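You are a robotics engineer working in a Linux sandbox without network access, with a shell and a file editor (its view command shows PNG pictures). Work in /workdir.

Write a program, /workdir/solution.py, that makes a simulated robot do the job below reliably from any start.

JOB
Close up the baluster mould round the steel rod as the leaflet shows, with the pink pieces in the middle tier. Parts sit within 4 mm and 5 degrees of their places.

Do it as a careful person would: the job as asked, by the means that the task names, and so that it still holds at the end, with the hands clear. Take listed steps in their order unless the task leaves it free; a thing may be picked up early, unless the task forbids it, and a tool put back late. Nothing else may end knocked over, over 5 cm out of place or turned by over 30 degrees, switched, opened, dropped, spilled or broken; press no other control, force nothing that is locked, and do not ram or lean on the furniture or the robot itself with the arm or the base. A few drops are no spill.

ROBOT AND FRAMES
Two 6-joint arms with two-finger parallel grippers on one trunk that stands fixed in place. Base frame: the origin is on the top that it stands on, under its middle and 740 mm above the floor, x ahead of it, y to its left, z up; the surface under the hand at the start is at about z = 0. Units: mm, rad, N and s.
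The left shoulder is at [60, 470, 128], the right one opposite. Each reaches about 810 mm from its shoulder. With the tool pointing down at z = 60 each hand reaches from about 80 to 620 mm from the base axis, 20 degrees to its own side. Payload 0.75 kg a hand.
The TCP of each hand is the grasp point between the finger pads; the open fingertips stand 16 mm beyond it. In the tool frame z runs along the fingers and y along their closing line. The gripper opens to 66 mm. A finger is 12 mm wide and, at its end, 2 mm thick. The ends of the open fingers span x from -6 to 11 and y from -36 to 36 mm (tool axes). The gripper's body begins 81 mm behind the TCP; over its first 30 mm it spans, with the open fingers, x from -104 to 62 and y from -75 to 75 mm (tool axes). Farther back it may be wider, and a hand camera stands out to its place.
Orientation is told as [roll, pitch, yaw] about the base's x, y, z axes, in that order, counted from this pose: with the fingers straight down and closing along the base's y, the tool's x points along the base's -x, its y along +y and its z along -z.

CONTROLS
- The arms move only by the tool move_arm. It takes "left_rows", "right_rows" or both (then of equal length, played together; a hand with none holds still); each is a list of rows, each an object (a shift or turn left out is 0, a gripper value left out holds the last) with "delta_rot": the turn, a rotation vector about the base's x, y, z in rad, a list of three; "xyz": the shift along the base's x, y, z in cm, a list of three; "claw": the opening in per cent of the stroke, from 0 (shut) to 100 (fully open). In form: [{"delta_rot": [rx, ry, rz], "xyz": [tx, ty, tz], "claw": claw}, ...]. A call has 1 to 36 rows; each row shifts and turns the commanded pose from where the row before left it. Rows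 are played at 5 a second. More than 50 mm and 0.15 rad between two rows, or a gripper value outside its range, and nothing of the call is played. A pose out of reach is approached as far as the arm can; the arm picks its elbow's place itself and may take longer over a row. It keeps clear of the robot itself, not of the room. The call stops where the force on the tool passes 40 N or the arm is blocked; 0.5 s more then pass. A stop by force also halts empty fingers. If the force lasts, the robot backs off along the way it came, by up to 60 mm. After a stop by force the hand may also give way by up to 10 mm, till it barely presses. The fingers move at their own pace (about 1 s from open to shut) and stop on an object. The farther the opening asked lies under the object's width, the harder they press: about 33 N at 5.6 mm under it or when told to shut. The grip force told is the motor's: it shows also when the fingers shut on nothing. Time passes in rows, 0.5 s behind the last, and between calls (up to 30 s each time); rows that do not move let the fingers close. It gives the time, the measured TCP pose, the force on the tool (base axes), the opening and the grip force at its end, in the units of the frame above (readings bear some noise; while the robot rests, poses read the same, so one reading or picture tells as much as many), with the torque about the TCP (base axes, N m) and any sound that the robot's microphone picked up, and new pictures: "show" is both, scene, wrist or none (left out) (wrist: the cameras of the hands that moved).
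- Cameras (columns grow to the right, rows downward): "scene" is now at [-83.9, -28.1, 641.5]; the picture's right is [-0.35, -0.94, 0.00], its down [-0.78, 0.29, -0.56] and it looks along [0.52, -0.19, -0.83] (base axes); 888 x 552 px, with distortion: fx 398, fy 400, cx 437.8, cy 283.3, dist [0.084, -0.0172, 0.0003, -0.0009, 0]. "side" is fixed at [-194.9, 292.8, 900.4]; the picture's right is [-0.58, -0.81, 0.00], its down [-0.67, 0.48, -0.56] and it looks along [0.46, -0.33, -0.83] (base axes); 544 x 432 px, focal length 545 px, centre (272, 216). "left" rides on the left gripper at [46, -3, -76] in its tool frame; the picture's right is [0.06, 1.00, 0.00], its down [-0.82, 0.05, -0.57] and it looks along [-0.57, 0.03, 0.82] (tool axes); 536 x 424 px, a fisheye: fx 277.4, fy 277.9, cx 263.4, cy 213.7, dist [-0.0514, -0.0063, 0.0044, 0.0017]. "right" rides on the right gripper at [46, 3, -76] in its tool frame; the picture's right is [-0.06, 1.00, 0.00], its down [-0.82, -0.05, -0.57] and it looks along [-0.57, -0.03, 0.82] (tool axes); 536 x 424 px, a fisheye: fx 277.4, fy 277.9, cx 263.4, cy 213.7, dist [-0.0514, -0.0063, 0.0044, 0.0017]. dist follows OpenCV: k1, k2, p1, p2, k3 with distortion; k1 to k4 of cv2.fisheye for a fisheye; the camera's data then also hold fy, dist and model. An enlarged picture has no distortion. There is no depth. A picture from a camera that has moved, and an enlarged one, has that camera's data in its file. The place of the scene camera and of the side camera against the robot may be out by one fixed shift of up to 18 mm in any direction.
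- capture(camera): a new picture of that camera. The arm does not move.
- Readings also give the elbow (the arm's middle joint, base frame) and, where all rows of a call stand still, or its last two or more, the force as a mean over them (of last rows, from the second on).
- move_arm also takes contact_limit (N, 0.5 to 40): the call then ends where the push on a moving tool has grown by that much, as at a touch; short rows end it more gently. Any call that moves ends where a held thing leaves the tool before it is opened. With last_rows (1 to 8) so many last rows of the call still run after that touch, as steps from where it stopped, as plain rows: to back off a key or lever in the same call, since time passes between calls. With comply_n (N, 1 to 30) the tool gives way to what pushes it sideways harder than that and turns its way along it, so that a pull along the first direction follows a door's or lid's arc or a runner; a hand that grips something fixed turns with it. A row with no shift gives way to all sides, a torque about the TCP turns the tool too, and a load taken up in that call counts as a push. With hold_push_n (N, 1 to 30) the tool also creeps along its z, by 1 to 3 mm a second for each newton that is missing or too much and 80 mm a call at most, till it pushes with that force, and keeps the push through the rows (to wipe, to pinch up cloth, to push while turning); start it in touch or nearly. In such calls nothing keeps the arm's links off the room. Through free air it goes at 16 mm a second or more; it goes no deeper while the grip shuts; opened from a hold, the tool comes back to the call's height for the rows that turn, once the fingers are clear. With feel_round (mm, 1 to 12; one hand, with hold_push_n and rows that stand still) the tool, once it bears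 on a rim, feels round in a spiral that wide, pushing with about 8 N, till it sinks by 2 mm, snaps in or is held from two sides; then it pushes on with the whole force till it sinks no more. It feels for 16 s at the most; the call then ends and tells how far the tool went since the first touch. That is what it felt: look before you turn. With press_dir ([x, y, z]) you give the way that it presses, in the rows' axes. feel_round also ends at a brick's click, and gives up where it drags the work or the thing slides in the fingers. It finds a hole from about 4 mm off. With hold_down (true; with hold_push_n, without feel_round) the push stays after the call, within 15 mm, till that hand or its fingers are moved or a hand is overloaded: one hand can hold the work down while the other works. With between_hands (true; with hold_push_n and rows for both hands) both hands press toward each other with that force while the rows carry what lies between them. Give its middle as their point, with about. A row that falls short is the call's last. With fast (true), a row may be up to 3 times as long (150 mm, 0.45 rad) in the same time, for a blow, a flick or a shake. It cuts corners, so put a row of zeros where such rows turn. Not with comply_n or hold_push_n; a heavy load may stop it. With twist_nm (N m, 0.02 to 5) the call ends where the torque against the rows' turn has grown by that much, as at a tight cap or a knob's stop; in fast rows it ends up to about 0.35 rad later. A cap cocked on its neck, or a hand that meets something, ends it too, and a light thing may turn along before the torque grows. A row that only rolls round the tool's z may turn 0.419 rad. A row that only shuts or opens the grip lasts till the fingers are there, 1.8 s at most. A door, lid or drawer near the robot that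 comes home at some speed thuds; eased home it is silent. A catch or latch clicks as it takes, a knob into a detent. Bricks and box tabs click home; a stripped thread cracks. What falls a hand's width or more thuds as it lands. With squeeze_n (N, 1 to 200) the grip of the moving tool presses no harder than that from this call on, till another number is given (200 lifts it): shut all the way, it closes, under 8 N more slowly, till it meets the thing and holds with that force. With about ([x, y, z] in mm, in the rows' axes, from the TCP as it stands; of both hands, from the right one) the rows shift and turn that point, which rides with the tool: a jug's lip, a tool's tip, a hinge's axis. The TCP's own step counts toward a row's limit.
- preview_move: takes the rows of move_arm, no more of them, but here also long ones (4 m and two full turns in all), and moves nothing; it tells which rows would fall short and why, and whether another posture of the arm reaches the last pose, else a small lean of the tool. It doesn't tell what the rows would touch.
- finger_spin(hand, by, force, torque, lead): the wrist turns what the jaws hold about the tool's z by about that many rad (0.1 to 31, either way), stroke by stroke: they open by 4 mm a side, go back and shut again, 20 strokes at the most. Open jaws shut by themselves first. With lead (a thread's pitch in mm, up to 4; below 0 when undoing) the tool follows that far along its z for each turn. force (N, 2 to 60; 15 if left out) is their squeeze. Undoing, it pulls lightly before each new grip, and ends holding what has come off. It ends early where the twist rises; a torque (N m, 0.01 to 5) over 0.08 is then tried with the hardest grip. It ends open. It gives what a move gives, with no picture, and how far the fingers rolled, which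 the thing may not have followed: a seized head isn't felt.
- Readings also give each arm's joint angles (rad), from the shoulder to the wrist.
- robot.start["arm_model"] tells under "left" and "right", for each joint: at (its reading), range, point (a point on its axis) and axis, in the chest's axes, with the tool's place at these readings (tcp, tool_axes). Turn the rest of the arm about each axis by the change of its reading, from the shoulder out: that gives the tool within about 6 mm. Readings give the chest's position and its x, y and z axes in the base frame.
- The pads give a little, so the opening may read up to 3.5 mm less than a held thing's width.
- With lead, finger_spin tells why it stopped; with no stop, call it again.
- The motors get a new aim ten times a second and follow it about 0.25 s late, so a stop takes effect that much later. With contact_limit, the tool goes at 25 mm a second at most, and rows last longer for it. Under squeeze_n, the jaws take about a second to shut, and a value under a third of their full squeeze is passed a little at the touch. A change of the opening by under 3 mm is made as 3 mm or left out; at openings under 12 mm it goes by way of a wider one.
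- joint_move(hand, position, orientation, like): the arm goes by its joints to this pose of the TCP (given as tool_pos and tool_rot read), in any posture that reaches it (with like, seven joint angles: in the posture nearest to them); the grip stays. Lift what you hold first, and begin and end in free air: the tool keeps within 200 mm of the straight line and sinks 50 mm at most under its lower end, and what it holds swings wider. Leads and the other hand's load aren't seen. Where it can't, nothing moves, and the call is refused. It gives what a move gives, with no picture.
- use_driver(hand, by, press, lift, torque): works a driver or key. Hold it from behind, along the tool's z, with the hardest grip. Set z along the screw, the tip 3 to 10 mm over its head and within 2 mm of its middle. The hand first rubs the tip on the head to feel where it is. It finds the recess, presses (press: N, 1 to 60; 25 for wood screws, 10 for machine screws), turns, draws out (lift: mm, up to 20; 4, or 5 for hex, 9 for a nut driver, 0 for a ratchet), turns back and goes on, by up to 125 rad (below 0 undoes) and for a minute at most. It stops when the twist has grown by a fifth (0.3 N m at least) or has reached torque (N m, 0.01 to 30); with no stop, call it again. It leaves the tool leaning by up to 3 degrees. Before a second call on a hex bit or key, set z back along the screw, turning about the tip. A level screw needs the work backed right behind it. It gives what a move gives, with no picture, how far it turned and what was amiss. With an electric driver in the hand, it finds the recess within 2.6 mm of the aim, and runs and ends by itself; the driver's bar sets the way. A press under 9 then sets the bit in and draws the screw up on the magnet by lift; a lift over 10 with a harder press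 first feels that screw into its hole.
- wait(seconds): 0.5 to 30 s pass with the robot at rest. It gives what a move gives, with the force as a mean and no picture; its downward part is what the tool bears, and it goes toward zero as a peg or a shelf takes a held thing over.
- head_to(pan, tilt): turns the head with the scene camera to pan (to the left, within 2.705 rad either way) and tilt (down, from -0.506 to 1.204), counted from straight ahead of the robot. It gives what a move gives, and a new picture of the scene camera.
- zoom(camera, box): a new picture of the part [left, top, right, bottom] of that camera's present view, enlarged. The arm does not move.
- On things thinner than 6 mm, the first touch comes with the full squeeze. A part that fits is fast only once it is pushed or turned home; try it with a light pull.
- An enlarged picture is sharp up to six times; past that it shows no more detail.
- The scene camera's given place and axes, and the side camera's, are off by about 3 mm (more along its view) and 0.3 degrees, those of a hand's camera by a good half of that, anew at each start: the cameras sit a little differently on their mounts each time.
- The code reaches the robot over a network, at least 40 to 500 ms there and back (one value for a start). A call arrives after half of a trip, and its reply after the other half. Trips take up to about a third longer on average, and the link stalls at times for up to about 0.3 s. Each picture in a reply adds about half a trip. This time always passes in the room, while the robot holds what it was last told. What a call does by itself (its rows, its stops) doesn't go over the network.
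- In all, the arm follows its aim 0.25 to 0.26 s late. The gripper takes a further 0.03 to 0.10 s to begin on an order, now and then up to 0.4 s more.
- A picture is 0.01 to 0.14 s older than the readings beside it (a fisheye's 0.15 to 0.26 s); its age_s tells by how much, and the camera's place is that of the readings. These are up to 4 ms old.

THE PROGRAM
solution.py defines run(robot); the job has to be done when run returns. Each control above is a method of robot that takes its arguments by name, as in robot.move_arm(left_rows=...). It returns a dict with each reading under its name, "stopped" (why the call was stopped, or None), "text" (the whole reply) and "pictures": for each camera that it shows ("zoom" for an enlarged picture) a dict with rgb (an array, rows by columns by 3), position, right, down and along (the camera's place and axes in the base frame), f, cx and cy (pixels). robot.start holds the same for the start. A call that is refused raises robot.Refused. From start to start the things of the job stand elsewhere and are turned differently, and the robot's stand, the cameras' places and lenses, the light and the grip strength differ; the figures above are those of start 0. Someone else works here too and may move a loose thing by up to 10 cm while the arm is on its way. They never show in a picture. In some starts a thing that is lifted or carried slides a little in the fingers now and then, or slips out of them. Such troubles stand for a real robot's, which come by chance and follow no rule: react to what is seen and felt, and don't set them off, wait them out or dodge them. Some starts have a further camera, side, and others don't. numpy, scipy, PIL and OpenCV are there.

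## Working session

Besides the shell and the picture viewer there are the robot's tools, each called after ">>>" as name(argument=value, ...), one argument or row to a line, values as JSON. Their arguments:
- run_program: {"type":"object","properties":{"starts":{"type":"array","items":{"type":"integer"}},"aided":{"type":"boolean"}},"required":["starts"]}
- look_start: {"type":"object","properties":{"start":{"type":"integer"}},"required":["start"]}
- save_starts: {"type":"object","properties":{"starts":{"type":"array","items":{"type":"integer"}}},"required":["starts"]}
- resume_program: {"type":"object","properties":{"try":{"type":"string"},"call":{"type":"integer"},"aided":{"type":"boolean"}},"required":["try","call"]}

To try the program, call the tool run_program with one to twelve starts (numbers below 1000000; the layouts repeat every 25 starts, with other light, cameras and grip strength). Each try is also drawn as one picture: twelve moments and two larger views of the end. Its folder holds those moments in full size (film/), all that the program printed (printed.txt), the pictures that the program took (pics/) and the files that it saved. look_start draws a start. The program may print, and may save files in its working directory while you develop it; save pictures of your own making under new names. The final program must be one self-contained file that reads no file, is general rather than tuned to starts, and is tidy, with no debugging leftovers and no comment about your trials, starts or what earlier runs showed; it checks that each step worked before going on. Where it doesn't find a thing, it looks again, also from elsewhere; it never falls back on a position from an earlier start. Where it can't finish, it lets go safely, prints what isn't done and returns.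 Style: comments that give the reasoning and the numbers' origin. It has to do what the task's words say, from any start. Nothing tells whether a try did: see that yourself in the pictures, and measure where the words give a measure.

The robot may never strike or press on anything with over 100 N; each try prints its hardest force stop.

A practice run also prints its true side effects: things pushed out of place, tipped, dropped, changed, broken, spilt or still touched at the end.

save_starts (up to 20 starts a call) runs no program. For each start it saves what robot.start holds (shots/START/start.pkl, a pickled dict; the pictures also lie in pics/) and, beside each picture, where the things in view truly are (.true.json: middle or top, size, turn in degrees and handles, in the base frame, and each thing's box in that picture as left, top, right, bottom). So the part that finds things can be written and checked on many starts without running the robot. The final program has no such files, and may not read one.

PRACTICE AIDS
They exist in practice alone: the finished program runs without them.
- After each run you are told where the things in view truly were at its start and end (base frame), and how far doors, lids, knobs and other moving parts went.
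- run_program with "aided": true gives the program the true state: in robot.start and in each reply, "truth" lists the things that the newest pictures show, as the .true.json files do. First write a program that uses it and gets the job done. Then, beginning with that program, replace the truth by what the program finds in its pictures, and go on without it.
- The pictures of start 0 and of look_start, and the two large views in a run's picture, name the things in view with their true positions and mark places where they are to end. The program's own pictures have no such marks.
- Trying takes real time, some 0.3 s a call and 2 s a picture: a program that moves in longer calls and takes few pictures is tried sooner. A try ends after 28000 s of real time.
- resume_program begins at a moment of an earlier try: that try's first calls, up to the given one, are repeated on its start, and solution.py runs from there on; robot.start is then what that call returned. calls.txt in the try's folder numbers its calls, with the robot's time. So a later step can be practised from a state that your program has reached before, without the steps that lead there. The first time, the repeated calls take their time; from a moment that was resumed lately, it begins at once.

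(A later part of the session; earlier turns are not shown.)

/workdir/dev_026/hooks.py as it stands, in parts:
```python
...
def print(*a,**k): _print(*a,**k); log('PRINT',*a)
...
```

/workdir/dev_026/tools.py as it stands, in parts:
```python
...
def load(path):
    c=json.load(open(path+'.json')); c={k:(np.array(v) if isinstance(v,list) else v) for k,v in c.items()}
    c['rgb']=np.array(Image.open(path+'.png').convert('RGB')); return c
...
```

```bash
cd /workdir; sed -n '275,402p' dev/g_job.py
```

```text
    def hand_moves(self, arm, wrist, mark, sigma):
        """Moves of the hand that would explain where its camera sees a mark."""
        hidden = bodies(self.besides(mark)) + [(Hand(arm.opening, ()), arm.true)]
        return [mark.T @ inv(fit.T) for fit in search(wrist, mark.shape, mark.T, sigma, hidden, arm.true[:3, 3])]

    def sight_loose(self, arm, part, rough, play=None, marks=None, guesses=(STILL,)):
        """Measure a part that isn't held, and the hand against it and its neighbours.

        After a long way (`rough`) the hand may be 20 mm and 6 degrees from its reading, so it is first searched for.
        """
        wrist, scene = arm.look(), self.head.close((part.shape, part.T))
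        if marks is None:
            marks = [thing for thing in self.besides(part) if thing.shape not in (ROD, LEAFLET)]
            marks = sorted(marks, key=lambda thing: norm(thing.middle - part.middle))[:2]
        fallen = part.shape is ROD and abs(part.T[2, 2]) < 0.9
        if play is None and part.shape is ROD:
            play = spread(2, 1) if fallen else leeway(part, 0.5, 0.7, 1)
        elif play is None:
            play = leeway(part, (1, 1, 0.3), 0.1, 1)
        free = {part: play}
        best = max((self.settle(arm, wrist, scene, free, marks, guess) for guess in guesses), key=first)
        if rough or best[1] < 0.75:
            hidden = bodies(self.besides(part)) + arm.bodies()
            moved = search(scene, part.shape, part.T, 3 * play, hidden)[0].T @ inv(part.T)
            moves = [STILL]
            for mark in [part, *marks[:1]]:
                moves += self.hand_moves(arm, wrist, mark, spread(9, 2.5) if rough else spread(4, 1.2))[:2]
            for move in moves:
                best = max(best, self.settle(arm, wrist, scene, free, marks, moved, move),
                           self.settle(arm, wrist, scene, free, marks, STILL, move), key=first)
            if fallen and rough:  # one camera alone hardly tells how steeply it is propped
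                views = scene, wrist.moved(best[3] @ inv(arm.true))
                T = max(rests(part.T, scene, bodies(self.besides(part))),
                        key=lambda T: sum(polish(view, ROD, T, play, hidden).support for view in views))
                trial = self.settle(arm, wrist, scene, free, marks, T @ inv(part.T), best[3] @ inv(arm.true))
                best = max(best, trial, key=first)
        _, merit, found, hand = best
        if merit < needed(part.shape, 0.58):
            raise Setback(f"the {part.name} isn't where it should be")
        part.T = found[part]
        arm.is_at(hand)

    def slides(self, arm, wrist, rough):
        """The likeliest poses of the held part in the hand, by the hand's camera alone.

        Between the pads a part can slide along the tool's x and z and turn about its y, but hardly otherwise.
        The rod can also run a long way down through them, which only its two ends show.
        """
        def worth(fit):
            return fit.support - doubt(fit.T, arm.held)

        part, view, play = arm.load, wrist.moved(inv(arm.true)), spread((5, 1, 5), (2, 7, 2))
        hidden = [] if rough else [(shape, inv(arm.true) @ T) for shape, T in bodies(self.besides(part))]
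        hidden.append((Hand(arm.opening, ()), STILL))
        runs = -np.sign(part.T[2, 2]) * np.arange(0, 81 if part.shape is ROD else 1, 16)
        fits = [max(search(view, part.shape, arm.held @ pose(UP * run), play, hidden, 10 * UP), key=worth)
                for run in runs]
        fits.sort(key=worth, reverse=True)
        return [fit.T for fit in fits[:2] if worth(fit) > worth(fits[0]) - 0.05]

    def sight_held(self, arm, rough, near=(), marks=()):
        """Measure the part in the fingers, in the room and in the hand, together with the `near` parts of the stack."""
        def worth(trial):
            merit, _, found, hand = trial
            return merit - doubt(inv(hand) @ found[part], arm.held)

        wrist, part, shape = arm.look(), arm.load, arm.load.shape
        scene = self.head.close(*bodies([part] if rough else [part, *near]))
        free = {part: leeway(part, 3, 3, 3), **{thing: leeway(thing, (0.7, 0.7, 0.2), 0.3, 0.6) for thing in near}}
        best = self.settle(arm, wrist, scene, free, marks)
        if rough or shape is ROD or min(best[:2]) < 0.75:
            slides = self.slides(arm, wrist, rough)
            sigma = spread(7, 2) if rough else spread(2.5, 0.8)
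            hidden = bodies(self.besides(part)) + arm.bodies()
            by_marks = [self.hand_moves(arm, wrist, mark, sigma)[0] for mark in [*near, *marks][:1]]
            far = abs(between(arm.held, slides[0]) / spread(2, 2)).max() > 1
            for T in [arm.true @ slid for slid in slides] + [part.T] * int(far):
                for move in [STILL, search(scene, shape, T, sigma, hidden)[0].T @ inv(T), *by_marks]:
                    trial = self.settle(arm, wrist, scene, free, marks, move @ T @ inv(part.T), move)
                    best = max(best, trial, key=worth)
        _, merit, found, hand = best
        if merit < needed(shape, 0.5):
            raise Setback(f"the {part.name} isn't seen in the fingers")
        for thing, T in found.items():
            thing.T = T
        arm.held = inv(hand) @ part.T
        arm.is_at(hand)

    # ------------------------------------------------------------------------- moving
    def travel(self, arm, goal, gap=None):
        points = hand_points(max(arm.opening, gap or 0), arm.load and arm.load.shape, arm.held)
        arm.sweep(route(arm, arm.q, goal, Room(self.besides(arm.load)), points), gap)

    def park(self, arm):
        if abs(arm.q - PARKED).max() > 0.15:
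            self.travel(arm, PARKED)

    def pick(self, plan):
        """Close in on a part in three stages, with a look before each; then lift it and see how it sits."""
        arm, part, way = plan.arm, plan.part, plan.way
        part.T = plan.start
        self.head.face(part)
        self.travel(arm, arm.joints(part.T @ plan.grasp @ pose((0, 0, -STANDOFF))), way.gap)
        self.sight_loose(arm, part, True)
        arm.move(part.T @ plan.grasp @ pose((0, 0, -32)), 2.5, tries=2)
        self.sight_loose(arm, part, False)
        arm.move(part.T @ plan.grasp, 1.5, pace=10)
        self.sight_loose(arm, part, False)
        if arm.miss(part.T @ plan.grasp)[0] > 1.8:
            arm.move(part.T @ plan.grasp, 1.3)
        arm.take(plan)
        clear = part.bottom + way.lift
        for _ in range(3):  # further, if it slides down in the fingers meanwhile
            arm.move(shifted(arm.true, UP * (clear - part.bottom)), 6, pace=8)
            self.sight_held(arm, False)
            if part.bottom > clear - 18:
                return

    def set_down(self, arm, T):
        """Stand the held part on the table at this pose; by the readings alone if the cameras don't make it out."""
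        self.travel(arm, arm.joints(shifted(T, UP * HANDLING[arm.load.shape].lift) @ inv(arm.held)))
        self.head.face(arm.load)
        with suppress(Setback):  # a stop means that it has touched down early
            for height, pace in ((8, 10), (-3, 3)):  # in the end the soft arm presses it down lightly
                with suppress(Setback):
                    self.sight_held(arm, height > 0)
                if arm.load:
```

```bash
cd /workdir; cat dev/e_arm.py
```

```text
class Setback(Exception):
    """Something went wrong that a fresh look and another try may mend."""


def claw(gap):
    return float(np.clip(gap / 0.66, 0, 100))


def rows_through(poses):
    steps = [between(a, b) for a, b in zip(poses, poses[1:])]
    return [{"xyz": (step[:3] / 10).tolist(), "delta_rot": step[3:].tolist()} for step in steps]


def sag(q):
    """What shoulder and elbow must be led by (rad) to bear the arm's weight; a fit to commands and readings."""
    upper, fore = np.sin(q[1]), np.sin(q[1] + q[2])
    return np.array([0, -14 * upper - 9 * fore, -8 * fore, 0, 0, 0]) * 1e-3


class Friction:
    """How far each joint trails its command beyond its sag: `middle` plus or minus `half`, by the way it last slid.

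    Both drift with posture and load, so a small Kalman filter per joint follows them.
    """

    HALF = np.array([2.5, 15, 6, 1.5, 2, 1]) * 1e-3  # rad, from slow steps to and fro
    NOISE = np.array([1.5, 2, 2.2, 3, 2.5, 3.5]) * 1e-3

    def __init__(self):
        self.state = np.c_[np.zeros(6), self.HALF]
        self.doubt = np.array([np.diag([0.008, 0.35 * h]) ** 2 for h in self.HALF])

    def lead(self, way):
        return self.state[:, 0] + way * self.state[:, 1]

    def unsettle(self, middle, half=0.0):
        self.doubt[:, 0, 0] += np.square(middle)
        self.doubt[:, 1, 1] += np.square(half * self.HALF)

    def learn(self, way, lag, travel):
        self.unsettle(0.0008 + 0.02 * np.minimum(travel, 0.3), 0.04 + 0.5 * np.minimum(travel, 0.3))
        for j in np.flatnonzero(way):
            h = np.array([1.0, way[j]])
            gain = self.doubt[j] @ h / (h @ self.doubt[j] @ h + self.NOISE[j] ** 2)
            self.state[j] += gain * np.clip(lag[j] - h @ self.state[j], -0.025, 0.025)  # more is an obstacle
            self.doubt[j] -= np.outer(gain, h @ self.doubt[j])
        self.state[:, 1] = np.clip(self.state[:, 1], 0.2 * self.HALF, 2.2 * self.HALF)


class Arm:
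    """One arm. `read` is the tool's pose by the motors, `true` the same corrected by the last pictures."""

    def __init__(self, robot, side):
        self.robot, self.side = robot, side
        self.chain = Chain(robot.start, side)
        self.friction = Friction()
        self.load = None  # the part in the fingers
        self.held, self.width = np.eye(4), 0  # its pose in the tool frame, and the opening when it was gripped
        self.error = np.zeros(6)
        self.note(robot.start)
        self.command = self.chain.forward(self.q + sag(self.q))
        self.grey = table_grey(robot.start["pictures"][side]["rgb"])

    def note(self, reply):
        turn = Rotation.from_euler("xyz", reply[self.side + "_tool_rot"]).as_matrix()
        self.read = pose(reply[self.side + "_tool_pos"], turn @ FINGERS_DOWN)
        self.q = self.chain.inverse(self.read)
        self.opening = reply[self.side + "_opening"]
        self.reply = reply

    @property
    def true(self):
        return self.corrected(self.read)

    def corrected(self, read):
        return nudged(read, self.error, read[:3, 3])

    def to_read(self, true):
        return nudged(true, -self.error, true[:3, 3])

    def is_at(self, true):
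        self.error = between(self.read, true)

    def play(self, commands, gap=None):
        """Send the commanded joint angles as rows; a step too long for one row is split."""
        poses = [self.command]
        for goal in map(self.chain.forward, commands):
            last, step = poses[-1], between(poses[-1], goal)
            count = int(max(norm(step[:3]) / 48, norm(step[3:]) / 0.145)) + 1
            poses += [blend(last, goal, (k + 1) / count) for k in range(count)]
        for at in range(0, len(poses) - 1, 36):
            rows = rows_through(poses[at:at + 37])
            if gap is not None:
                rows[0]["claw"] = claw(gap)
            self.send(rows, poses[at + len(rows)])

    def can_follow(self, postures):
        """Ask the robot, which also knows where the arm would meet its own body."""
        legs = zip([self.q] + postures, postures)
        path = np.concatenate([np.linspace(a, b, 36 // len(postures) + 1)[1:] for a, b in legs])
        rows = rows_through([self.command] + [self.chain.forward(q) for q in path])
        try:
            return "fall short" not in self.robot.preview_move(**{self.side + "_rows": rows})["text"]
        except self.robot.Refused:  # over two full turns in all
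            return False

    def send(self, rows, command, **options):
        """One call, whose rows end at `command`. A stop, a row out of reach or a lost part ends what was planned."""
        reply = self.robot.move_arm(**{self.side + "_rows": rows}, **options)
        self.note(reply)
        self.command = command
        short = "out of reach" in reply["text"]
        if reply["stopped"] or short:  # the robot then counts on from where the arm is
            self.command = self.read if reply["stopped"] else self.chain.forward(self.led(self.q, 0))
        if self.load:
            self.load.T = self.true @ self.held
            if self.opening < 0.7 * self.width:
                self.load = None
                raise Setback("it left the fingers")
        if reply["stopped"] or short:
            raise Setback(reply["stopped"] or f"the {self.side} arm can't reach there")
        return reply

    def led(self, q, way):
        return q + sag(q) + self.friction.lead(way)

    def follow(self, path, gap=None, learn=True):
        """Go through the joint angles of `path`, leading each joint by its sag and friction."""
        began, last, way, commands = self.q, self.q, np.zeros(6), []
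        for q in path:
            moving = abs(q - last) > 0.0005
            way = np.where(moving, np.sign(q - last), way)
            last = np.where(moving, q, last)
            commands.append(self.led(q, way))
        peak = commands[-1]
        # A joint left at the edge of its friction band creeps on; nearer the middle it stays put.
        self.play(commands + [peak, peak, self.led(path[-1], 0.3 * way)], gap)
        if learn:
            self.friction.learn(way, peak - sag(self.q) - self.q, abs(self.q - began))

    def joints(self, true, near=np.zeros(6)):
        return self.chain.inverse(self.to_read(true), near)

    def line(self, true, pace):
        """Joint angles along the straight way to a pose, `pace` mm a row."""
        start, path = self.true, [self.q]
        step = between(start, true)
        count = int(max(norm(step[:3]), 250 * norm(step[3:])) / pace) + 1
        for k in range(count):
            path.append(self.joints(blend(start, true, (k + 1) / count), path[-1]))
        if min(map(self.chain.slack, path[1:])) < min(self.chain.slack(self.q), 0) - 0.02:
            raise Setback(f"the {self.side} arm can't reach there")
        return path[1:]

    def sweep(self, postures, gap=None):
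        """Go by the joints through `postures`: 28 mm or 0.13 rad a row, with a pause that keeps each corner."""
        path = [self.q]
        for q in postures:
            step = between(self.chain.forward(path[-1]), self.chain.forward(q))
            count = int(max(norm(step[:3]) / 28, abs(q - path[-1]).max() / 0.13, abs(q - path[-1])[0] / 0.07)) + 1
            path += list(np.linspace(path[-1], q, count + 1)[1:]) + [q]
        self.follow(path[1:], gap)
        if abs(self.q - postures[-1]).max() > 0.15:
            raise Setback(f"the {self.side} arm fell short of its goal")

    def miss(self, true, point=(0, 0, 16)):
        """How far a point of the tool frame (mm) and the tool's turn (degrees) are from a pose."""
        return norm(apply(true, point) - apply(self.true, point)), np.degrees(norm(between(self.true, true)[3:]))

    def move(self, true, within=2.0, pace=20, point=(0, 0, 16), tries=3):
        """Go straight to a pose, and correct till the readings have `point` that near its goal."""
        for _ in range(tries):
            self.follow(self.line(true, pace))
            shift, turn = self.miss(true, point)
            if shift > 25:  # friction leaves 15 mm at the most
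                raise Setback(f"something holds the {self.side} arm back")
            # Friction reads as up to 11 N upward; with more, the hand stands on something and mustn't press on.
            if (shift < within and turn < 0.3 + 0.3 * within) or self.reply[self.side + "_ft_force"][2] > 13:
                return

    def wriggle(self, true, sway, point):
        """Go to a pose while `point` circles twice, up to `sway` mm wide. At 1.6 s a circle the arm keeps up."""
        share = np.arange(1, 19) / 18
        angle = 4.5 * np.pi * share
        circle = sway * np.minimum(1, 5 * np.minimum(share, 1 - share)) * np.array([np.cos(angle), np.sin(angle)])
        path = self.q + np.minimum(1, 1.8 * share)[:, None] * (self.joints(true, self.q) - self.q)
        self.follow(path + circle.T @ self.chain.swaying(self.q, point), learn=False)

    def grip(self, gap):
        self.send([{"claw": claw(gap)}, {}], self.command)

    def take(self, plan):
        """Shut the fingers on a part. The opening tells whether they have it as planned."""
        self.grip(0)
        shut = self.opening
        if not plan.way.width[0] < shut < plan.way.width[1]:
            self.grip(plan.way.gap)
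            raise Setback(f"the fingers shut to {shut} mm on the {plan.part.name}")
        self.load, self.held, self.width = plan.part, inv(self.true) @ plan.part.T, shut
        aside = (self.held @ plan.grasp)[1, 3]  # the pads centre it, to within the 1.5 mm that their camera is off
        self.held[1, 3] -= aside - np.clip(aside, -1.5, 1.5)
        self.friction.unsettle(0.004)

    def let_go(self, wider=9):
        """First the spring is taken out of the joints, so that the hand doesn't jump."""
        self.play([self.led(self.q, 0)] * 2)
        self.load = None
        self.grip(self.opening + wider)
        self.friction.unsettle(0.004)

    def sink(self):
        """Straight down till the load touches something: the last resort before letting go."""
        with suppress(Setback):
            drop = -self.load.bottom - 10
            path = [shifted(self.command, UP * z) for z in np.linspace(0, drop, 31)]
            self.send(rows_through(path), path[-1], contact_limit=12)

    def draw_back(self):
        self.move(self.true @ pose((0, 0, -50)), 8, pace=6, tries=1)

    def bodies(self, hand=None, opening=None):
        """The hand at this pose and its forearm, as things that hide others."""
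        if hand is None:
            hand, opening = self.true, self.opening
        elbow, wrist = self.chain.links(self.joints(hand))
        turn = Rotation.align_vectors([elbow - wrist], [UP])[0].as_matrix()
        return [(Hand(opening), hand), (Forearm, pose(wrist, turn))]

    def view(self, picture):
        return View(picture, self.true @ inv(self.read), self.grey)

    def look(self):
        return self.view(self.send([{}], self.command, show="wrist")["pictures"][self.side])
```

```bash
cd /workdir; cat dev/f_plan.py; sed -n '445,470p' runs/027_start59/calls.txt | cut -c1-300; ls runs/027_start59 | head -30; cat mont.sh
```

```text
# ----------------------------------------------------------------------------- planning
class Part:
    def __init__(self, name, shape, T):
        self.name, self.shape, self.T = name, shape, T

    @property
    def middle(self):
        return apply(self.T, self.shape.middle)

    @property
    def bottom(self):
        return apply(self.T, self.shape.points)[:, 2].min()


def bodies(parts):
    return [(part.shape, part.T) for part in parts]


class Room:
    """What an arm must keep off: the table, the robot's own stands and a box round each part."""

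    # The camera's pole with its foot, and each arm's foot plate and turret, measured on pictures.
    STANDS = [((-50, -50, 0), (50, 50, 70)), ((-60, -25, 0), (25, 25, 700))] + [
        ((60 - r, y - r, 0), (60 + r, y + r, top)) for y in (-470, 470) for r, top in ((100, 20), (75, 180))]

    def __init__(self, parts):
        boxes = [(np.eye(4), low, high) for low, high in self.STANDS]
        boxes += [(part.T, low, high) for part in parts for low, high in part.shape.boxes]
        self.frames = np.array([inv(T @ pose(np.add(low, high) / 2)) for T, low, high in boxes])
        self.halves = np.array([np.subtract(high, low) / 2 for _, low, high in boxes])

    def gaps(self, points):
        """Each point's distance from the nearest box; below zero inside one."""
        local = points @ self.frames[:, :3, :3].transpose(0, 2, 1) + self.frames[:, None, :3, 3]
        beyond = abs(local) - self.halves[:, None]
        return (np.linalg.norm(beyond.clip(0), axis=-1) + beyond.max(-1).clip(None, 0)).min(0)

    def clearance(self, arm, q, points):
        """The least room round the forearm (40 mm thick each way) and these points of the tool frame."""
        placed = apply(arm.corrected(arm.chain.forward(q)), points)
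        forearm = np.linspace(*arm.chain.links(q), 12)
        return min(self.gaps(placed).min(), placed[:, 2].min(), self.gaps(forearm).min() - 40)


BODY = Hand(0).body_points()


def hand_points(opening, shape=None, held=None):
    """Points on the hand, and on a part that it holds, in the tool frame."""
    load = [apply(held, box_points(low, high, 14)) for low, high in shape.boxes] if shape else []
    return np.concatenate([Hand(opening).finger_points(), BODY, *load])


def route(arm, start, goal, room, points, margin=28.0):
    """Postures that lead to `goal` as low as keeps `margin` of room: the readings may be 20 mm out on the way.

    The hand rises at both ends to one level, and is drawn in there as far as the arm's reach or the room asks.
    """
    def least(a, b):
        count = int(abs(b - a).max() / 0.04) + 2
        return min(room.clearance(arm, q, points) for q in np.linspace(a, b, count))

    @cache
    def via(end, level, tuck):
        """The raised posture at one end, and the room to spare on the way up. An end may itself be in a tight spot."""
        q = (start, goal)[end]
        T, inward = arm.chain.forward(q), -np.array([np.cos(q[0]), np.sin(q[0]), 0])
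        up = arm.chain.inverse(shifted(T, UP * max(level - T[2, 3], 0) + inward * tuck), q)
        if arm.chain.slack(up) < min(0.02, arm.chain.slack(q) - 0.01):
            return up, -np.inf
        return up, least(q, up) - min(margin, room.clearance(arm, q, points) - 2)

    lowest = min(arm.chain.forward(q)[2, 3] for q in (start, goal))
    tucks = (0, 50, 110, 180, -60)
    options = [(level, a, b) for level in np.arange(lowest, 420, 25) for a in tucks for b in tucks]
    best = (-0.5 * margin, None)
    for level, a, b in sorted(options, key=lambda option: option[0] + 0.4 * (abs(option[1]) + abs(option[2]))):
        vias, spares = zip(via(0, level, a), via(1, level, b))
        if min(spares) > best[0] + 1:
            spare = min(*spares, least(*vias) - margin)
            if spare >= 0:
                return [*vias, goal]
            best = max(best, (spare - 1, [*vias, goal]), key=first)
    if best[1] is None:
        raise Setback(f"the {arm.side} arm finds no clear way")
    return best[1]


def leaning(tips, lean, camera_up):
    """A grasp that closes along y with the fingertips at `tips`, the hand leaning toward +x by `lean` degrees."""
    R = rot([0, np.radians(lean), 0]) @ FINGERS_DOWN
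    if (lean >= 0) != camera_up:
        R = R @ rot(UP * np.pi)
    return pose(np.array(tips) - 16 * R[:, 2], R)


def turns(count):
    return [flat(0, 0, 0, 2 * np.pi * k / count) for k in range(count)]


def end_over_end(shape):
    """The half turn about y that swaps a part's top and foot."""
    return nudged(STILL, np.array([0, 0, 0, 0, np.pi, 0]), shape.middle)


def resting(shape, roll=0, pitch=0):
    """A part rolled about x, then pitched about y (degrees), lying on the table with its middle over the origin."""
    part = Part("", shape, pose(rotation=Rotation.from_euler("xy", (roll, pitch), degrees=True).as_matrix()))
    return shifted(part.T, -np.r_[part.middle[:2], part.bottom])


# How a kind of part is taken and put. grasps: (tool pose in the part's frame, cost). gap: the opening on the way
# in. width: what the opening reads in a good grip, the part's width less the pads' give. alike: turns that leave
# the part looking the same. lift: how far it goes straight up when picked. If it is only shifted, it is let go at
# the pose `rest` and comes to lie at `lands`.
Handling = namedtuple("Handling", "grasps gap width alike lift rest lands", defaults=(None, None))


def half_handling():
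    """A half is taken at one end, between its parting face and its back: no other flat faces fit the fingers.

    The tips go to the middle of what the cavity leaves of the parting face, 6 mm below the spigot.
    """
    grasps = [(leaning((side * (41 - lean / 40), 22, 36), side * lean, up), abs(lean - 28) / 20 + 0.8 * (not up))
              for side in (1, -1) for lean in (4, 12, 20, 28, 36, 44) for up in (True, False)]
    return Handling(grasps, 60, (40, 47), [STILL, end_over_end(WHITE)], 45, resting(WHITE))


def lug_handling(shape):
    """A frame or the plate is taken across a lug; the tips stay 4 mm above the table."""
    grasps = [(leaning((69, 0, 4), lean, up), abs(lean - 25) / 30 + 0.2 * (not up))
              for lean in (0, 8, 16, 24, 32, 40) for up in (True, False)]
    return Handling(grasps, 42, (17, 23), turns(2), 40, resting(shape))


def spout_handling():
    """The spout is taken across its cone, with the pads past the middle."""
    grasps = [(leaning((-lean / 8, 0, 20), lean, up), abs(lean - 25) / 30 + 0.5 * (not up))
              for lean in (10, 20, 30, 40) for up in (True, False)]
    return Handling(grasps, 66, (45, 53), turns(12), 40, resting(SPOUT))


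def rod_handling():
    """The rod is taken low down and from the side, so that its top passes the hand's body and camera."""
    grasps = [(leaning((-3, 0, height), lean, False), abs(lean - 40) / 20 + (height - 70) / 30)
              for lean in (30, 35, 40, 45, 50) for height in (70, 80, 90)]
    # These are steep enough to take it off the table, wherever it has room beside it.
    grasps += [(leaning((-3, 0, height), lean, up), 3 + lean / 30 + abs(height - 95) / 50)
               for lean in (50, 58, 66) for height in (70, 95, 120, 145, 165) for up in (True, False)]
    return Handling(grasps, 34, (3.5, 9), turns(24) + [end_over_end(ROD) @ turn for turn in turns(24)], 62,
                    resting(ROD, 0, 90))


HANDLING = {WHITE: half_handling(), PINK: half_handling(), FRAME: lug_handling(FRAME), PLATE: lug_handling(PLATE),
            SPOUT: spout_handling(), ROD: rod_handling()}


def turning(shape, rolls, tips, **changes):
    """For a part that has fallen by one of these `rolls`: a hand that leans 45 degrees can give it a quarter turn."""
    grasps = [(inv(resting(shape, roll)) @ leaning(tips, lean, up), abs(lean - 45) / 20 + 0.3 * (not up))
              for roll in rolls for lean in (5, 21, 29, 37, 45, 53, 61) for up in (True, False)]
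    return HANDLING[shape]._replace(grasps=grasps, **changes)


# The usual grasps also take a half that stands on its end, and a rod or spout that lies on its side. So a half on
# its face or back is stood on its end, held between top and foot; a spout on its rim is laid on its cone, which
# tapers by 6 degrees. The plate on its top is raised on a lug to 15 degrees past upright, and tips over.
TURNING = {shape: turning(shape, (90, -90), (30, 0, 24), gap=66, width=(46, 53), rest=resting(shape, 0, -90))
           for shape in (WHITE, PINK)}
TURNING[SPOUT] = turning(SPOUT, (180,), (-4, 0, 12), rest=resting(SPOUT, 180, -96))
TURNING[PLATE] = turning(PLATE, (180,), (69, 0, 6), rest=pose((70, 0, 0)) @ resting(PLATE, 180, -105),
                         lands=resting(PLATE))
STANDOFF = 75  # mm back along the fingers, where the hand first looks at a part


# Which arm takes which part how. A `cost` of 1 is a mild drawback, such as a lean 20 degrees off the best one.
# `start` is the part's pose as the grasp counts it, and `turn` takes the frame of `seat` to that count. `entry` is
# where the part arrives, as a shift in the seat's frame. `step` is the leaflet's step that this does, or None if
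# the part is only shifted on the table.
Plan = namedtuple("Plan", "cost arm part way grasp start seat turn entry step")


def strain(arm, poses):
    """The cost of holding the hand at these poses, which follow one another, and the first posture."""
    postures = [arm.joints(poses[0])]
    for T in poses[1:]:
        postures.append(arm.joints(T, postures[-1]))
    slack = min(map(arm.chain.slack, postures))
    return (np.inf if slack < 0.06 else 6 * max(0.3 - slack, 0)), postures


def crowding(room, arm, q, opening, target=None):
    """The cost of having little room round the fingers and the hand's body.

    Guided by its camera the hand comes within 2 mm at the fingers and 6 mm at its body; three times that is ample.
    """
    hand = arm.corrected(arm.chain.forward(q))
    fingers = apply(hand, Hand(opening).finger_points())
    dip = -fingers[:, 2].min()
    if dip > 6.5:  # a tip's corner may touch the table: the soft arm rides up on it
        return np.inf
    fingers = room.gaps(fingers).min()
    body = room.clearance(arm, q, BODY)
    if target is not None:
        body = min(body, Room([target]).gaps(apply(hand, BODY)).min())
    if fingers < 0.5 or body < 6:
        return np.inf
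    return max(5 - fingers, 0) / 2.5 + max(10 - fingers, 0) / 20 + max(20 - body, 0) / 8 + 2 * max(dip - 4, 0)


def blindness(eye, arm, shape, T, hand):
    """The share of a part that the hand and its forearm hide from the scene camera."""
    points = apply(T, shape.filling[::len(shape.filling) // 61])
    return 1 - unhidden(points, eye, arm.bodies(hand, 25)).mean()


def entries(step):
    """Where a part may arrive, 30 mm or more clear of the stack, as shifts in its seat's frame."""
    if step is None:
        return [(0, 0, 45)]
    if step.shape in (WHITE, PINK):  # from behind, since its cavity is open toward the rod
        return [(x, 48, 38) for x in (0, -45, 45)]
    return [(0, 0, 58)] if step.shape is ROD else [(0, 0, max(232 - step.height, 44))]  # the rod ends at 200


def arriving(T, seat, entry):
    return shifted(T, rot(UP * yaw_of(seat)) @ entry)


def from_above(way, T, grasp):
    """The turns of a part at T with which this grasp points the fingers down, give or take 70 degrees."""
    return [turn for turn in way.alike if (T @ turn @ grasp)[2, 2] < -0.34]


def ways_to_put(arm, shape, way, grasp, seat, step, room, eye):
    """For one grasp: (cost, the turn of the seat, the entry, the posture there)."""
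    for turn in from_above(way, seat, grasp):
        hand = seat @ turn @ grasp
        for entry in entries(step):
            cost, postures = strain(arm, [hand @ pose((0, 0, -50)), hand, arriving(hand, seat, entry)])
            if cost < np.inf:
                cost += crowding(room, arm, postures[1], np.mean(way.width) + 4) + 0.5 * abs(postures[1][3])
            if cost < np.inf:
                yield cost + 3 * blindness(eye, arm, shape, seat, hand) + abs(entry[0]) / 300, turn, entry, postures[-1]


def ways_to_take(arm, part, way, grasp, room, eye):
    """For one grasp: (cost, the part, its pose turned as the grasp counts it, the posture there)."""
    for turn in from_above(way, part.T, grasp):
        hand = part.T @ turn @ grasp
        cost, postures = strain(arm, [hand @ pose((0, 0, -STANDOFF)), hand, shifted(hand, UP * way.lift)])
        if cost < np.inf:
            cost += crowding(room, arm, postures[1], way.gap, part) + 0.3 * abs(postures[1][3])
        if cost < np.inf:
            cost += max(25 - room.clearance(arm, postures[0], hand_points(way.gap)), 0) / 5
            yield cost + blindness(eye, arm, part.shape, part.T, hand), part, part.T @ turn, postures[1]


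def plans(arms, parts, way, seat, step, things, eye, mates=()):
    """Every way to bring one of these like parts to the seat. A finger may brush its `mates` there."""
    whole = Room([thing for thing in things if thing not in mates])
    rooms = [Room([thing for thing in things if thing is not part]) for part in parts]
    found = []
    for arm in arms:
        for grasp, grasp_cost in way.grasps:
            takes = [take for part, room in zip(parts, rooms)
                     for take in ways_to_take(arm, part, way, grasp, room, eye)]
            puts = list(ways_to_put(arm, parts[0].shape, way, grasp, seat, step, whole, eye)) if takes else []
            for take_cost, part, start, q in takes if puts else ():
                costs = [put[0] + 0.25 * abs(put[3] - q).max() for put in puts]
                _, turn, entry, _ = puts[np.argmin(costs)]
                cost = grasp_cost + take_cost + min(costs)
                found.append(Plan(cost, arm, part, way, grasp, start, seat, turn, entry, step))
    return found


445 715.7 s zoom
446 720.8 s preview_move
447 727.3 s move_arm
448 733.3 s move_arm
449 734.1 s move_arm
450 734.2 s zoom
451 737.1 s move_arm
452 738.5 s move_arm
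453 739.3 s move_arm
454 739.4 s zoom
455 741.4 s move_arm
456 742.1 s move_arm
457 742.3 s zoom
458 744.9 s move_arm
459 746.3 s move_arm
460 748.7 s move_arm
461 749.5 s move_arm
462 749.6 s zoom
463 760.5 s move_arm
464 761.3 s move_arm
465 761.4 s zoom
466 764.6 s move_arm
467 766.6 s move_arm
468 769.6 s move_arm
469 775.5 s move_arm
470 775.6 s zoom
calls.txt
cp0027.gz
cp0042.gz
cp0073.gz
cp0103.gz
cp0118.gz
cp0145.gz
cp0161.gz
cp0185.gz
cp0202.gz
cp0232.gz
cp0248.gz
cp0271.gz
cp0287.gz
cp0307.gz
cp0326.gz
cp0345.gz
cp0376.gz
cp0391.gz
cp0412.gz
cp0428.gz
cp0445.gz
cp0462.gz
cp0474.gz
cp0490.gz
film
film.png
log.txt
o0031.jpg
o0034.jpg
#!/bin/bash
# mont.sh run n1 n2 ... : stack overlays
d=$1; shift
python3 - "$d" "$@" <<'P'
import sys,glob
from PIL import Image, ImageDraw
d=glob.glob('/workdir/runs/'+sys.argv[1]+'*')[0]
ims=[]
for n in sys.argv[2:]:
    im=Image.open(f'{d}/o{int(n):04d}.jpg'); ImageDraw.Draw(im).text((5,5),n,fill=(255,255,0)); ims.append(im)
cols=1 if len(ims)<=2 else 2; w=max(i.width for i in ims); h=max(i.height for i in ims)
o=Image.new('RGB',(w*cols,h*((len(ims)+cols-1)//cols)))
for k,i in enumerate(ims): o.paste(i,(w*(k%cols),h*(k//cols)))
if cols==2: o=o.resize((o.width*2//3,o.height*2//3),Image.LANCZOS)
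o.save('/workdir/v/t.jpg',quality=90)
P
```

```bash
cd /workdir; ./mont.sh 027_start59 450 454 457 462; ls runs/027_start59 | grep -v '^o0\|^cp'
```

```text
calls.txt
film
film.png
log.txt
pics
printed.txt
rec.pkl
solution.py
```

View /workdir/v/t.jpg

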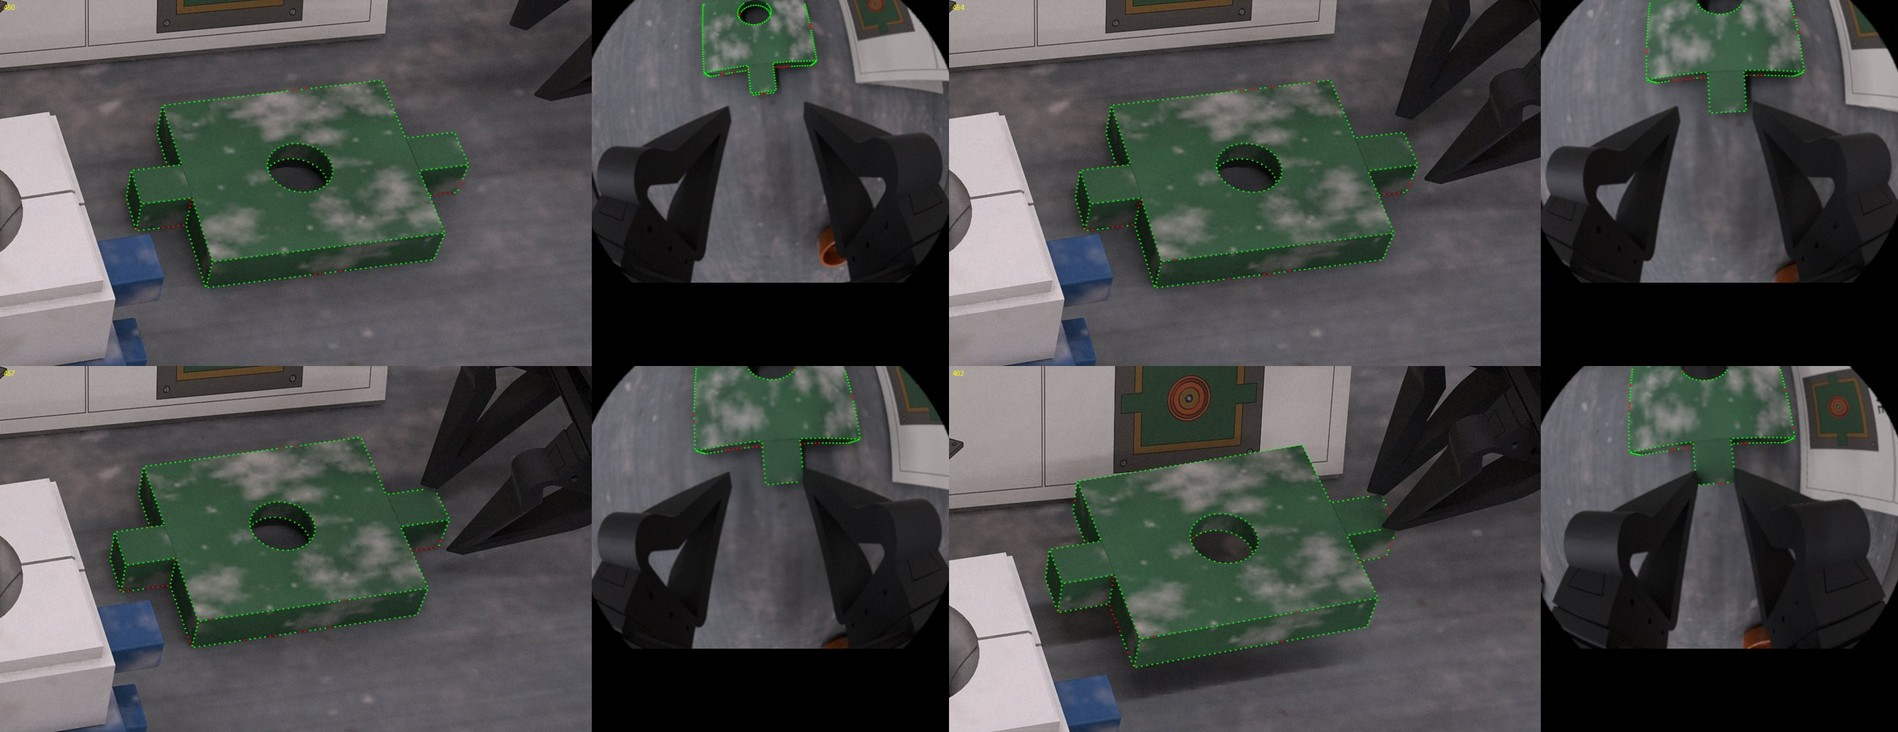

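```bash
cd /workdir; cat dev/hooks.py | sed -n 1,148p; cat dev/tools.py
```

```text
# ---- development hooks
from PIL import Image
import warnings; warnings.simplefilter('ignore')
import time as _time, pickle, traceback
_REC=open('rec.pkl','wb')
np.set_printoptions(precision=1,suppress=True,linewidth=200)
def ps(T): return f"{T[:3,3]} r{np.degrees(Rotation.from_matrix(T[:3,:3]).as_euler('ZYX')[::-1])}"
def dd(A,B): return between(A,B)*[1,1,1,57.3,57.3,57.3]
_LOG=open('log.txt','w'); _N=[0]; _J=[None]; _S={'settles':[],'fit':None,'plan':None,'fits':None}
def log(*a): _print(f"[{_N[0]} t{max(a_.reply['time_s'] for a_ in _J[0].arms):.0f}]" if _J[0] else '',*a,file=_LOG,flush=True)
_print=print
def print(*a,**k): _print(*a,**k); log('PRINT',*a)
def overlay(view,items,others):
    im=view.rgb.copy()
    for shape,T in items:
        e=Edges(view,shape,T,[o for o in others+items if o[1] is not T],apply(T,shape.middle))
        if not len(e.pixels): continue
        off,st=e.peaks(4); ok=(st*np.exp(-.5*off**2)).max(1)>0.4
        for p,o in zip(e.pixels,ok): cv2.circle(im,tuple(np.round(p*16).astype(int)),9,(0,255,0) if o else (255,0,0),-1,cv2.LINE_AA,4)
    return im
def wrapm(cls,name):
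    def deco(f):
        old=getattr(cls,name); setattr(cls,name,lambda self,*a,**k: f(old,self,*a,**k))
    return deco
_T0=_time.time(); CAP=4500
class Capped(Exception): pass
class Counting:
    def __init__(s,r): s._r=r; s.start=r.start; s.Refused=r.Refused
    def __getattr__(s,n):
        f=getattr(s._r,n)
        def g(**k):
            if _time.time()-_T0>CAP: raise Capped()
            _N[0]+=1; r=f(**k)
            if n in('move_arm','wait'): pickle.dump((_N[0],n,k,{a:b for a,b in r.items() if a not in('pictures',)},[a.command for a in _J[0].arms]),_REC); _REC.flush()
            if r.get('sound'): log('SOUND',r['sound'])
            return r
        return g
SHAPES=dict(WHITE=WHITE,PINK=PINK,FRAME=FRAME,PLATE=PLATE,BASE=BASE,SPOUT=SPOUT,ROD=ROD,HOLDER=HOLDER,LEAFLET=LEAFLET)
class _P(pickle.Pickler):
    def persistent_id(s,o):
        if isinstance(o,Counting): return 'robot'
        if isinstance(o,Shape): return next(k for k,v in SHAPES.items() if v is o)
def _flat(o): return {k:v for k,v in o.__dict__.items()}
def checkpoint(job,extra=None):
    """state as plain data"""
    nm=lambda p:(p.name,next(k for k,v in SHAPES.items() if v is p.shape),p.T)
    strip=lambda pic:{k:(v[:,:,:]*0 if k=='rgb' else v) for k,v in pic.items()}
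    d=dict(n=_N[0],lists={k:[nm(p) for p in getattr(job,k)] for k in('others','loose','stack')},extra=extra,
           head=dict(frame=job.head.frame,home=job.head.home,angles=job.head.angles,grey=job.head.grey,picture=strip(job.head.picture),first=strip(job.head.first)),
           arms=[dict(fr=_flat(a.friction),chain=_flat(a.chain),load=job.loose.index(a.load) if a.load else None,own={k:({x:y for x,y in v.items() if x!='pictures'} if k=='reply' else v) for k,v in a.__dict__.items() if k not in('robot','chain','friction','load')}) for a in job.arms])
    import gzip; pickle.dump(d,gzip.open(f'cp{_N[0]:04d}.gz','wb',1))
def restore(robot,path):
    import gzip; d=pickle.load(gzip.open(path)); job=object.__new__(Job); r=Counting(robot); _N[0]=d['n']
    def mk(c,a): o=object.__new__(c); o.__dict__.update(a); return o
    job.head=mk(Head,dict(d['head'],robot=r)); job.arms=[mk(Arm,dict(a['own'],robot=r,chain=mk(Chain,a['chain']),friction=mk(Friction,a['fr']))) for a in d['arms']]
    for k,v in d['lists'].items(): setattr(job,k,[Part(n,SHAPES[s],T) for n,s,T in v])
    for a,x in zip(job.arms,d['arms']): a.load=None if x['load'] is None else job.loose[x['load']]
    job.plan=None; _J[0]=job; return job,d['extra']
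@wrapm(Job,'__init__')
def _(old,self,robot): old(self,Counting(robot)); _J[0]=self
@wrapm(Job,'take_stock')
def _(old,self,*a):
    try: old(self,*a)
    finally: log('STOCK',' | '.join(f"{t.name} {t.T[:3,3]} {np.degrees(yaw_of(t.T)):.0f}"+(f" TILT {t.T[2,:3]}" if tilt_of(t.T)>2 and t.shape is not LEAFLET else '') for t in self.others+self.loose+self.stack[:1]))
@wrapm(Job,'choose')
def _(old,self,step,failed):
    checkpoint(self); t0=_time.process_time(); r=old(self,step,failed); log(f'  choose {_time.process_time()-t0:.1f}s'); return r
@wrapm(Job,'rehearse')
def _(old,self,plan):
    r=old(self,plan)
    if not r: log('  REHEARSE failed',plan.arm.side,f'{plan.cost:.1f}')
    return r
@wrapm(Job,'trace')
def _(old,self,part):
    old(self,part); log('TRACE',part.name,'stack' if part in self.stack else 'loose' if part in self.loose else 'lost',ps(part.T))
@wrapm(Job,'still_there')
def _(old,self,part):
    _S['fits']=None; r=old(self,part); f=_S['fits']
    if f and (not r or f[0].support<0.68): log('  there?',part.name,r,f'{f[0].support:.2f}/{f[0].count}')
    return r
_refine=refine
def refine(*a,**k): r=_refine(*a,**k); _S['fits']=r[1]; return r
@wrapm(Job,'settle')
def _(old,self,arm,wrist,scene,free,marks,*a):
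    r=old(self,arm,wrist,scene,free,marks,*a); _S['settles'].append((r,wrist,scene,list(free),list(marks),_S['fits'],arm.true,{t:t.T for t in self.things})); return r
def _sight(old,self,arm,*a,**k):
    _S['settles']=[]; t0=_time.process_time(); part=a[0] if isinstance(a[0],Part) else arm.load
    try: return old(self,arm,*a,**k)
    finally:
      if _S['settles']:
        (merit,own,found,hand),wrist,scene,free,marks,fits,before,poses=max(_S['settles'],key=lambda s:s[0][0]); T=found[part]; cpu=_time.process_time()-t0
        B=lambda ts:[(t.shape,found.get(t,poses[t])) for t in ts]
        a=overlay(scene,B(free),B([t for t in poses if t not in free])+arm.bodies(hand,arm.opening))
        b=overlay(wrist.moved(hand@inv(before)),B(free+marks),B([t for t in poses if t not in free+marks])+[(Hand(arm.opening,()),hand)])
        o=np.zeros((max(a.shape[0],b.shape[0]),a.shape[1]+b.shape[1],3),np.uint8); o[:a.shape[0],:a.shape[1]]=a; o[:b.shape[0],a.shape[1]:]=b
        Image.fromarray(o).save(f'o{_N[0]:04d}.jpg',quality=85)
        p=_S['plan']; F=_S['fit']; extra=''
        if arm.load:
            extra=f"in{dd(p.grasp,inv(T)@hand)}"
            if F is not None:
                S=F.seat()@F.turn; f=corners(part.shape).mean(0); extra+=f" OFF{apply(T,f)-apply(S,f)}{dd(S,T)[3:]}"+''.join(f" n{(found[t]-poses[t])[:2,3]}" for t in free[1:])
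        elif F is not None: S=F.seat()@p.turn; f=corners(part.shape).mean(0); extra=f'REST{apply(T,f)-apply(S,f)}{dd(S,T)[3:]}'
        elif p is not None: extra=f"off{dd(T@p.grasp,hand)} moved{dd(poses[part],T)[[0,1,5]]}"
        log(f"  see x{len(_S['settles'])} {cpu:.1f}s m{merit:.2f}",' '.join(f'{f.support*100:.0f}/{f.count}' for f in fits),'dh',dd(before,hand),extra)
wrapm(Job,'sight_loose')(_sight); wrapm(Job,'sight_held')(_sight)
@wrapm(Arm,'move')
def _(old,self,true,*a,**k):
    n=_N[0]; r=old(self,true,*a,**k); log('  move',_N[0]-n,np.round(self.miss(true,k.get('point',(0,0,16))),1)); return r
@wrapm(Arm,'wriggle')
def _(old,self,true,sway,point):
    r=old(self,true,sway,point); F=_S['fit']; S=F.seat()@F.turn; f=apply(S,corners(F.shape).mean(0))
    log(f'  wrig {sway:.1f} aim',apply(true,point)-f,'got',apply(self.true,point)-f,dd(true,self.true)[3:],'F',np.round(self.reply[self.side+'_ft_force'])); return r
@wrapm(Arm,'grip')
def _(old,self,*a,**k): old(self,*a,**k); log('  grip',self.opening)
@wrapm(Job,'travel')
def _(old,self,arm,goal,*a,**k):
    old(self,arm,goal,*a,**k); log('  travel',arm.side,'miss',dd(arm.chain.forward(goal),arm.read)[:3],'q',np.round(arm.q,2).tolist())
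@wrapm(Job,'pick')
def _(old,self,plan):
    _S['plan']=plan; _S['fit']=None; G=plan.grasp
    log('PICK' if plan.step else f'SHIFT to {ps(plan.seat)}',plan.part.name,plan.arm.side,f"lean{np.degrees(np.arccos(-G[2,2])):.0f}{'u' if G[2,0]>0 else 'd'} cost{plan.cost:.1f}",ps(plan.start),'entry',plan.entry); old(self,plan)
@wrapm(Fitting,'carry_out')
def _(old,self):
    p=self.plan; job=self.job; _S['fit']=self; _S['plan']=p
    checkpoint(job,dict(arm=job.arms.index(p.arm),part=job.loose.index(p.part),rest=(p.grasp,p.start,p.seat,p.turn,p.entry))); log('PLACE',self.step.name)
    try: old(self)
    finally: _S['fit']=None
    f=corners(self.shape).mean(0); S=job.seat(self.step)@p.turn
    log('PLACED',self.step.name,apply(p.part.T,f)-apply(S,f),dd(S,p.part.T)[3:])
_search=search
def search(view,shape,guess,*a):
    r=_search(view,shape,guess,*a)
    if _S.get('finding'): log('   cand',shape.colour,ps(guess),'->',f'{r[0].support:.2f}/{r[0].count}',ps(r[0].T))
    return r
@wrapm(Job,'find')
def _(old,self,*a,**k):
    _S['finding']=True
    try: return old(self,*a,**k)
    finally: _S['finding']=False
_run=run
def run(robot):
    t0=_time.time()
    try: _run(robot)
    except Capped: pass
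    except Exception as e: log(traceback.format_exc()); _print('CRASH',repr(e)[:200])
    finally: print('left',len(_J[0].steps_left),'calls',_N[0],'real',round(_time.time()-t0),'cpu',round(_time.process_time()))
import sys,json,glob,time
from PIL import Image
for f in sorted(glob.glob('/workdir/dev/[a-z]_*.py')): exec(compile(open(f).read(),f,'exec'))
np.set_printoptions(precision=2,suppress=True,linewidth=200)
def load(path):
    c=json.load(open(path+'.json')); c={k:(np.array(v) if isinstance(v,list) else v) for k,v in c.items()}
    c['rgb']=np.array(Image.open(path+'.png').convert('RGB')); return c
def draw(view,items,others=(),k=1,gamma=1.0):
    im=(255*(view.rgb/255.)**gamma).astype(np.uint8)
    im=cv2.resize(im,None,fx=k,fy=k,interpolation=cv2.INTER_CUBIC)
    for shape,T in items:
        e=Edges(view,shape,T,[o for o in list(others)+list(items) if o[1] is not T],apply(T,shape.middle))
        if not len(e.pixels): continue
        off,st=e.peaks(4); ok=(st*np.exp(-.5*off**2)).max(1)>0.4
        for p,o in zip(e.pixels,ok): cv2.circle(im,tuple(np.round(((p+.5)*k-.5)*16).astype(int)),16,(0,255,0) if o else (255,0,0),-1,cv2.LINE_AA,4)
    return im
def sheet(ims,path,cols=2,scale=1):
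    h=max(i.shape[0] for i in ims); w=max(i.shape[1] for i in ims); rows=(len(ims)+cols-1)//cols
    o=np.zeros((h*rows,w*cols,3),np.uint8)
    for k,i in enumerate(ims): o[h*(k//cols):h*(k//cols)+i.shape[0],w*(k%cols):w*(k%cols)+i.shape[1]]=i
    if scale!=1: o=cv2.resize(o,None,fx=scale,fy=scale,interpolation=cv2.INTER_AREA)
    Image.fromarray(o).save(path)
def ps(T): return f"{T[:3,3]} rot{np.degrees(Rotation.from_matrix(T[:3,:3]).as_euler('ZYX')[::-1])}"
```

```bash
cd /workdir; cat > /tmp/a.py <<'E'
import sys; sys.path.insert(0,'dev')
exec(open('dev/tools.py').read())
import pickle
def recs(p):
    f=open(p,'rb'); out=[]
    while True:
        try: out.append(pickle.load(f))
        except EOFError: return out
R=recs('runs/027_start59/rec.pkl')
for n,name,k,r,cmd in R:
    if 447<=n<=469:
        print(n,len(k.get('right_rows',[])),'pos',np.array(r['right_tool_pos']),'cmd',cmd[1][:3,3],'F',r['right_ft_force'],'T',r['right_torque'],'op',r['right_opening'],r['stopped'],np.round(r['right_joint angles'],3) if 'right_joint angles' in r else '')
E
python3 /tmp/a.py
```

```text
447 0 pos [ 314.2 -469.9  276. ] cmd [ 311.74 -468.8   264.19] F [0.2, 0.0, 0.7] T [-0.01, 0.0, 0.02] op 29.7 None [-0.01 -0.34  0.    1.76  0.01  1.72 -0.01]
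448 27 pos [ 453.7 -410.1   84.8] cmd [ 311.74 -468.8   264.19] F [1.4, 0.1, -1.2] T [0.09, 0.11, -0.02] op 42.0 None [-0.04  0.2   0.    1.86  0.45  1.08  1.38]
449 1 pos [ 453.7 -410.2   84.8] cmd [ 454.45 -409.01   77.96] F [1.1, -0.1, -1.2] T [0.1, 0.09, -0.01] op 42.0 None [-0.04  0.2   0.    1.86  0.45  1.08  1.38]
451 6 pos [ 447.  -394.4   39.6] cmd [ 454.45 -409.01   77.96] F [3.5, -0.5, -1.6] T [-0.15, -0.33, -0.09] op 42.0 None [0.01 0.3  0.   1.88 0.45 1.03 1.37]
452 4 pos [ 448.6 -392.8   38. ] cmd [ 447.85 -392.54   32.99] F [7.4, -0.1, -0.7] T [-0.07, 0.13, 0.12] op 42.0 None [0.01 0.31 0.   1.86 0.44 1.04 1.37]
453 1 pos [ 448.6 -392.8   38. ] cmd [ 450.15 -391.16   33.25] F [7.5, 0.9, -1.4] T [-0.03, 0.14, 0.1] op 42.0 None [0.01 0.31 0.   1.87 0.44 1.04 1.37]
455 6 pos [ 453.4 -382.7   30.4] cmd [ 450.15 -391.16   33.25] F [-14.4, -6.0, 19.9] T [0.15, -0.54, -0.19] op 40.9 None [0.03 0.32 0.   1.89 0.48 0.96 1.34]
456 1 pos [ 453.5 -382.6   30.4] cmd [ 449.51 -378.61    5.12] F [-14.7, -5.3, 19.2] T [0.13, -0.45, -0.17] op 40.9 None [0.03 0.32 0.   1.89 0.48 0.96 1.35]
458 5 pos [ 467.7 -372.2   30.3] cmd [ 449.51 -378.61    5.12] F [-5.8, -4.5, 20.6] T [0.1, -0.16, 0.01] op 40.9 None [0.06 0.36 0.   1.83 0.47 0.97 1.35]
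459 2 pos [ 470.  -370.3   30.6] cmd [ 462.93 -368.81    5.35] F [-4.5, -4.0, 15.8] T [0.17, -0.34, -0.22] op 20.6 None [0.06 0.36 0.   1.83 0.48 0.96 1.35]
460 9 pos [ 470.6 -368.7   70.9] cmd [ 462.93 -368.81    5.35] F [7.5, -0.5, 0.7] T [-0.08, 0.35, 0.19] op 20.6 None [0.07 0.29 0.   1.78 0.44 1.06 1.41]
461 1 pos [ 470.5 -368.7   70.7] cmd [ 471.13 -366.52   65.62] F [9.8, 0.3, 1.0] T [-0.11, 0.36, 0.14] op 20.6 None [0.07 0.29 0.   1.78 0.44 1.06 1.41]
463 24 pos [ 319.6 -182.6  263.2] cmd [ 471.13 -366.52   65.62] F [-3.8, -2.1, -5.1] T [0.12, -0.29, -0.13] op 20.6 None [ 0.7  -0.11  0.    1.63  0.28  1.33  2.26]
464 1 pos [ 319.7 -182.7  263.3] cmd [ 317.4  -182.15  254.82] F [-3.6, -0.1, -4.2] T [0.07, -0.29, -0.14] op 20.6 None [ 0.7  -0.11  0.    1.63  0.28  1.33  2.26]
466 4 pos [ 322.  -189.5  262.1] cmd [ 317.4  -182.15  254.82] F [4.9, 4.0, 4.5] T [-0.46, 0.27, 0.05] op 20.6 None [ 0.68 -0.13  0.    1.66  0.28  1.3   2.25]
467 7 pos [ 321.3 -191.8  206.3] cmd [ 320.05 -189.86  255.26] F [2.0, 1.0, 3.4] T [-0.18, 0.06, 0.01] op 0.0 stopped in row 6 (right hand): the held thing left the tool; the commanded pose is now the measured one [ 0.68 -0.12  0.    1.83  0.3   1.15  2.21]
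468 12 pos [ 319.6 -211.8  248.1] cmd [ 321.3 -191.8  206.3] F [-0.9, -1.4, -0.6] T [0.07, 0.0, 0.03] op 0.0 None [ 0.64 -0.18  0.    1.75  0.28  1.28  2.22]
469 26 pos [ 308.1 -470.1  270.1] cmd [ 319.1  -212.23  246.05] F [-4.9, 0.4, -7.1] T [0.08, 0.23, 0.02] op 0.0 None [-0.01 -0.33  0.    1.77  0.01  1.74 -0.01]
```

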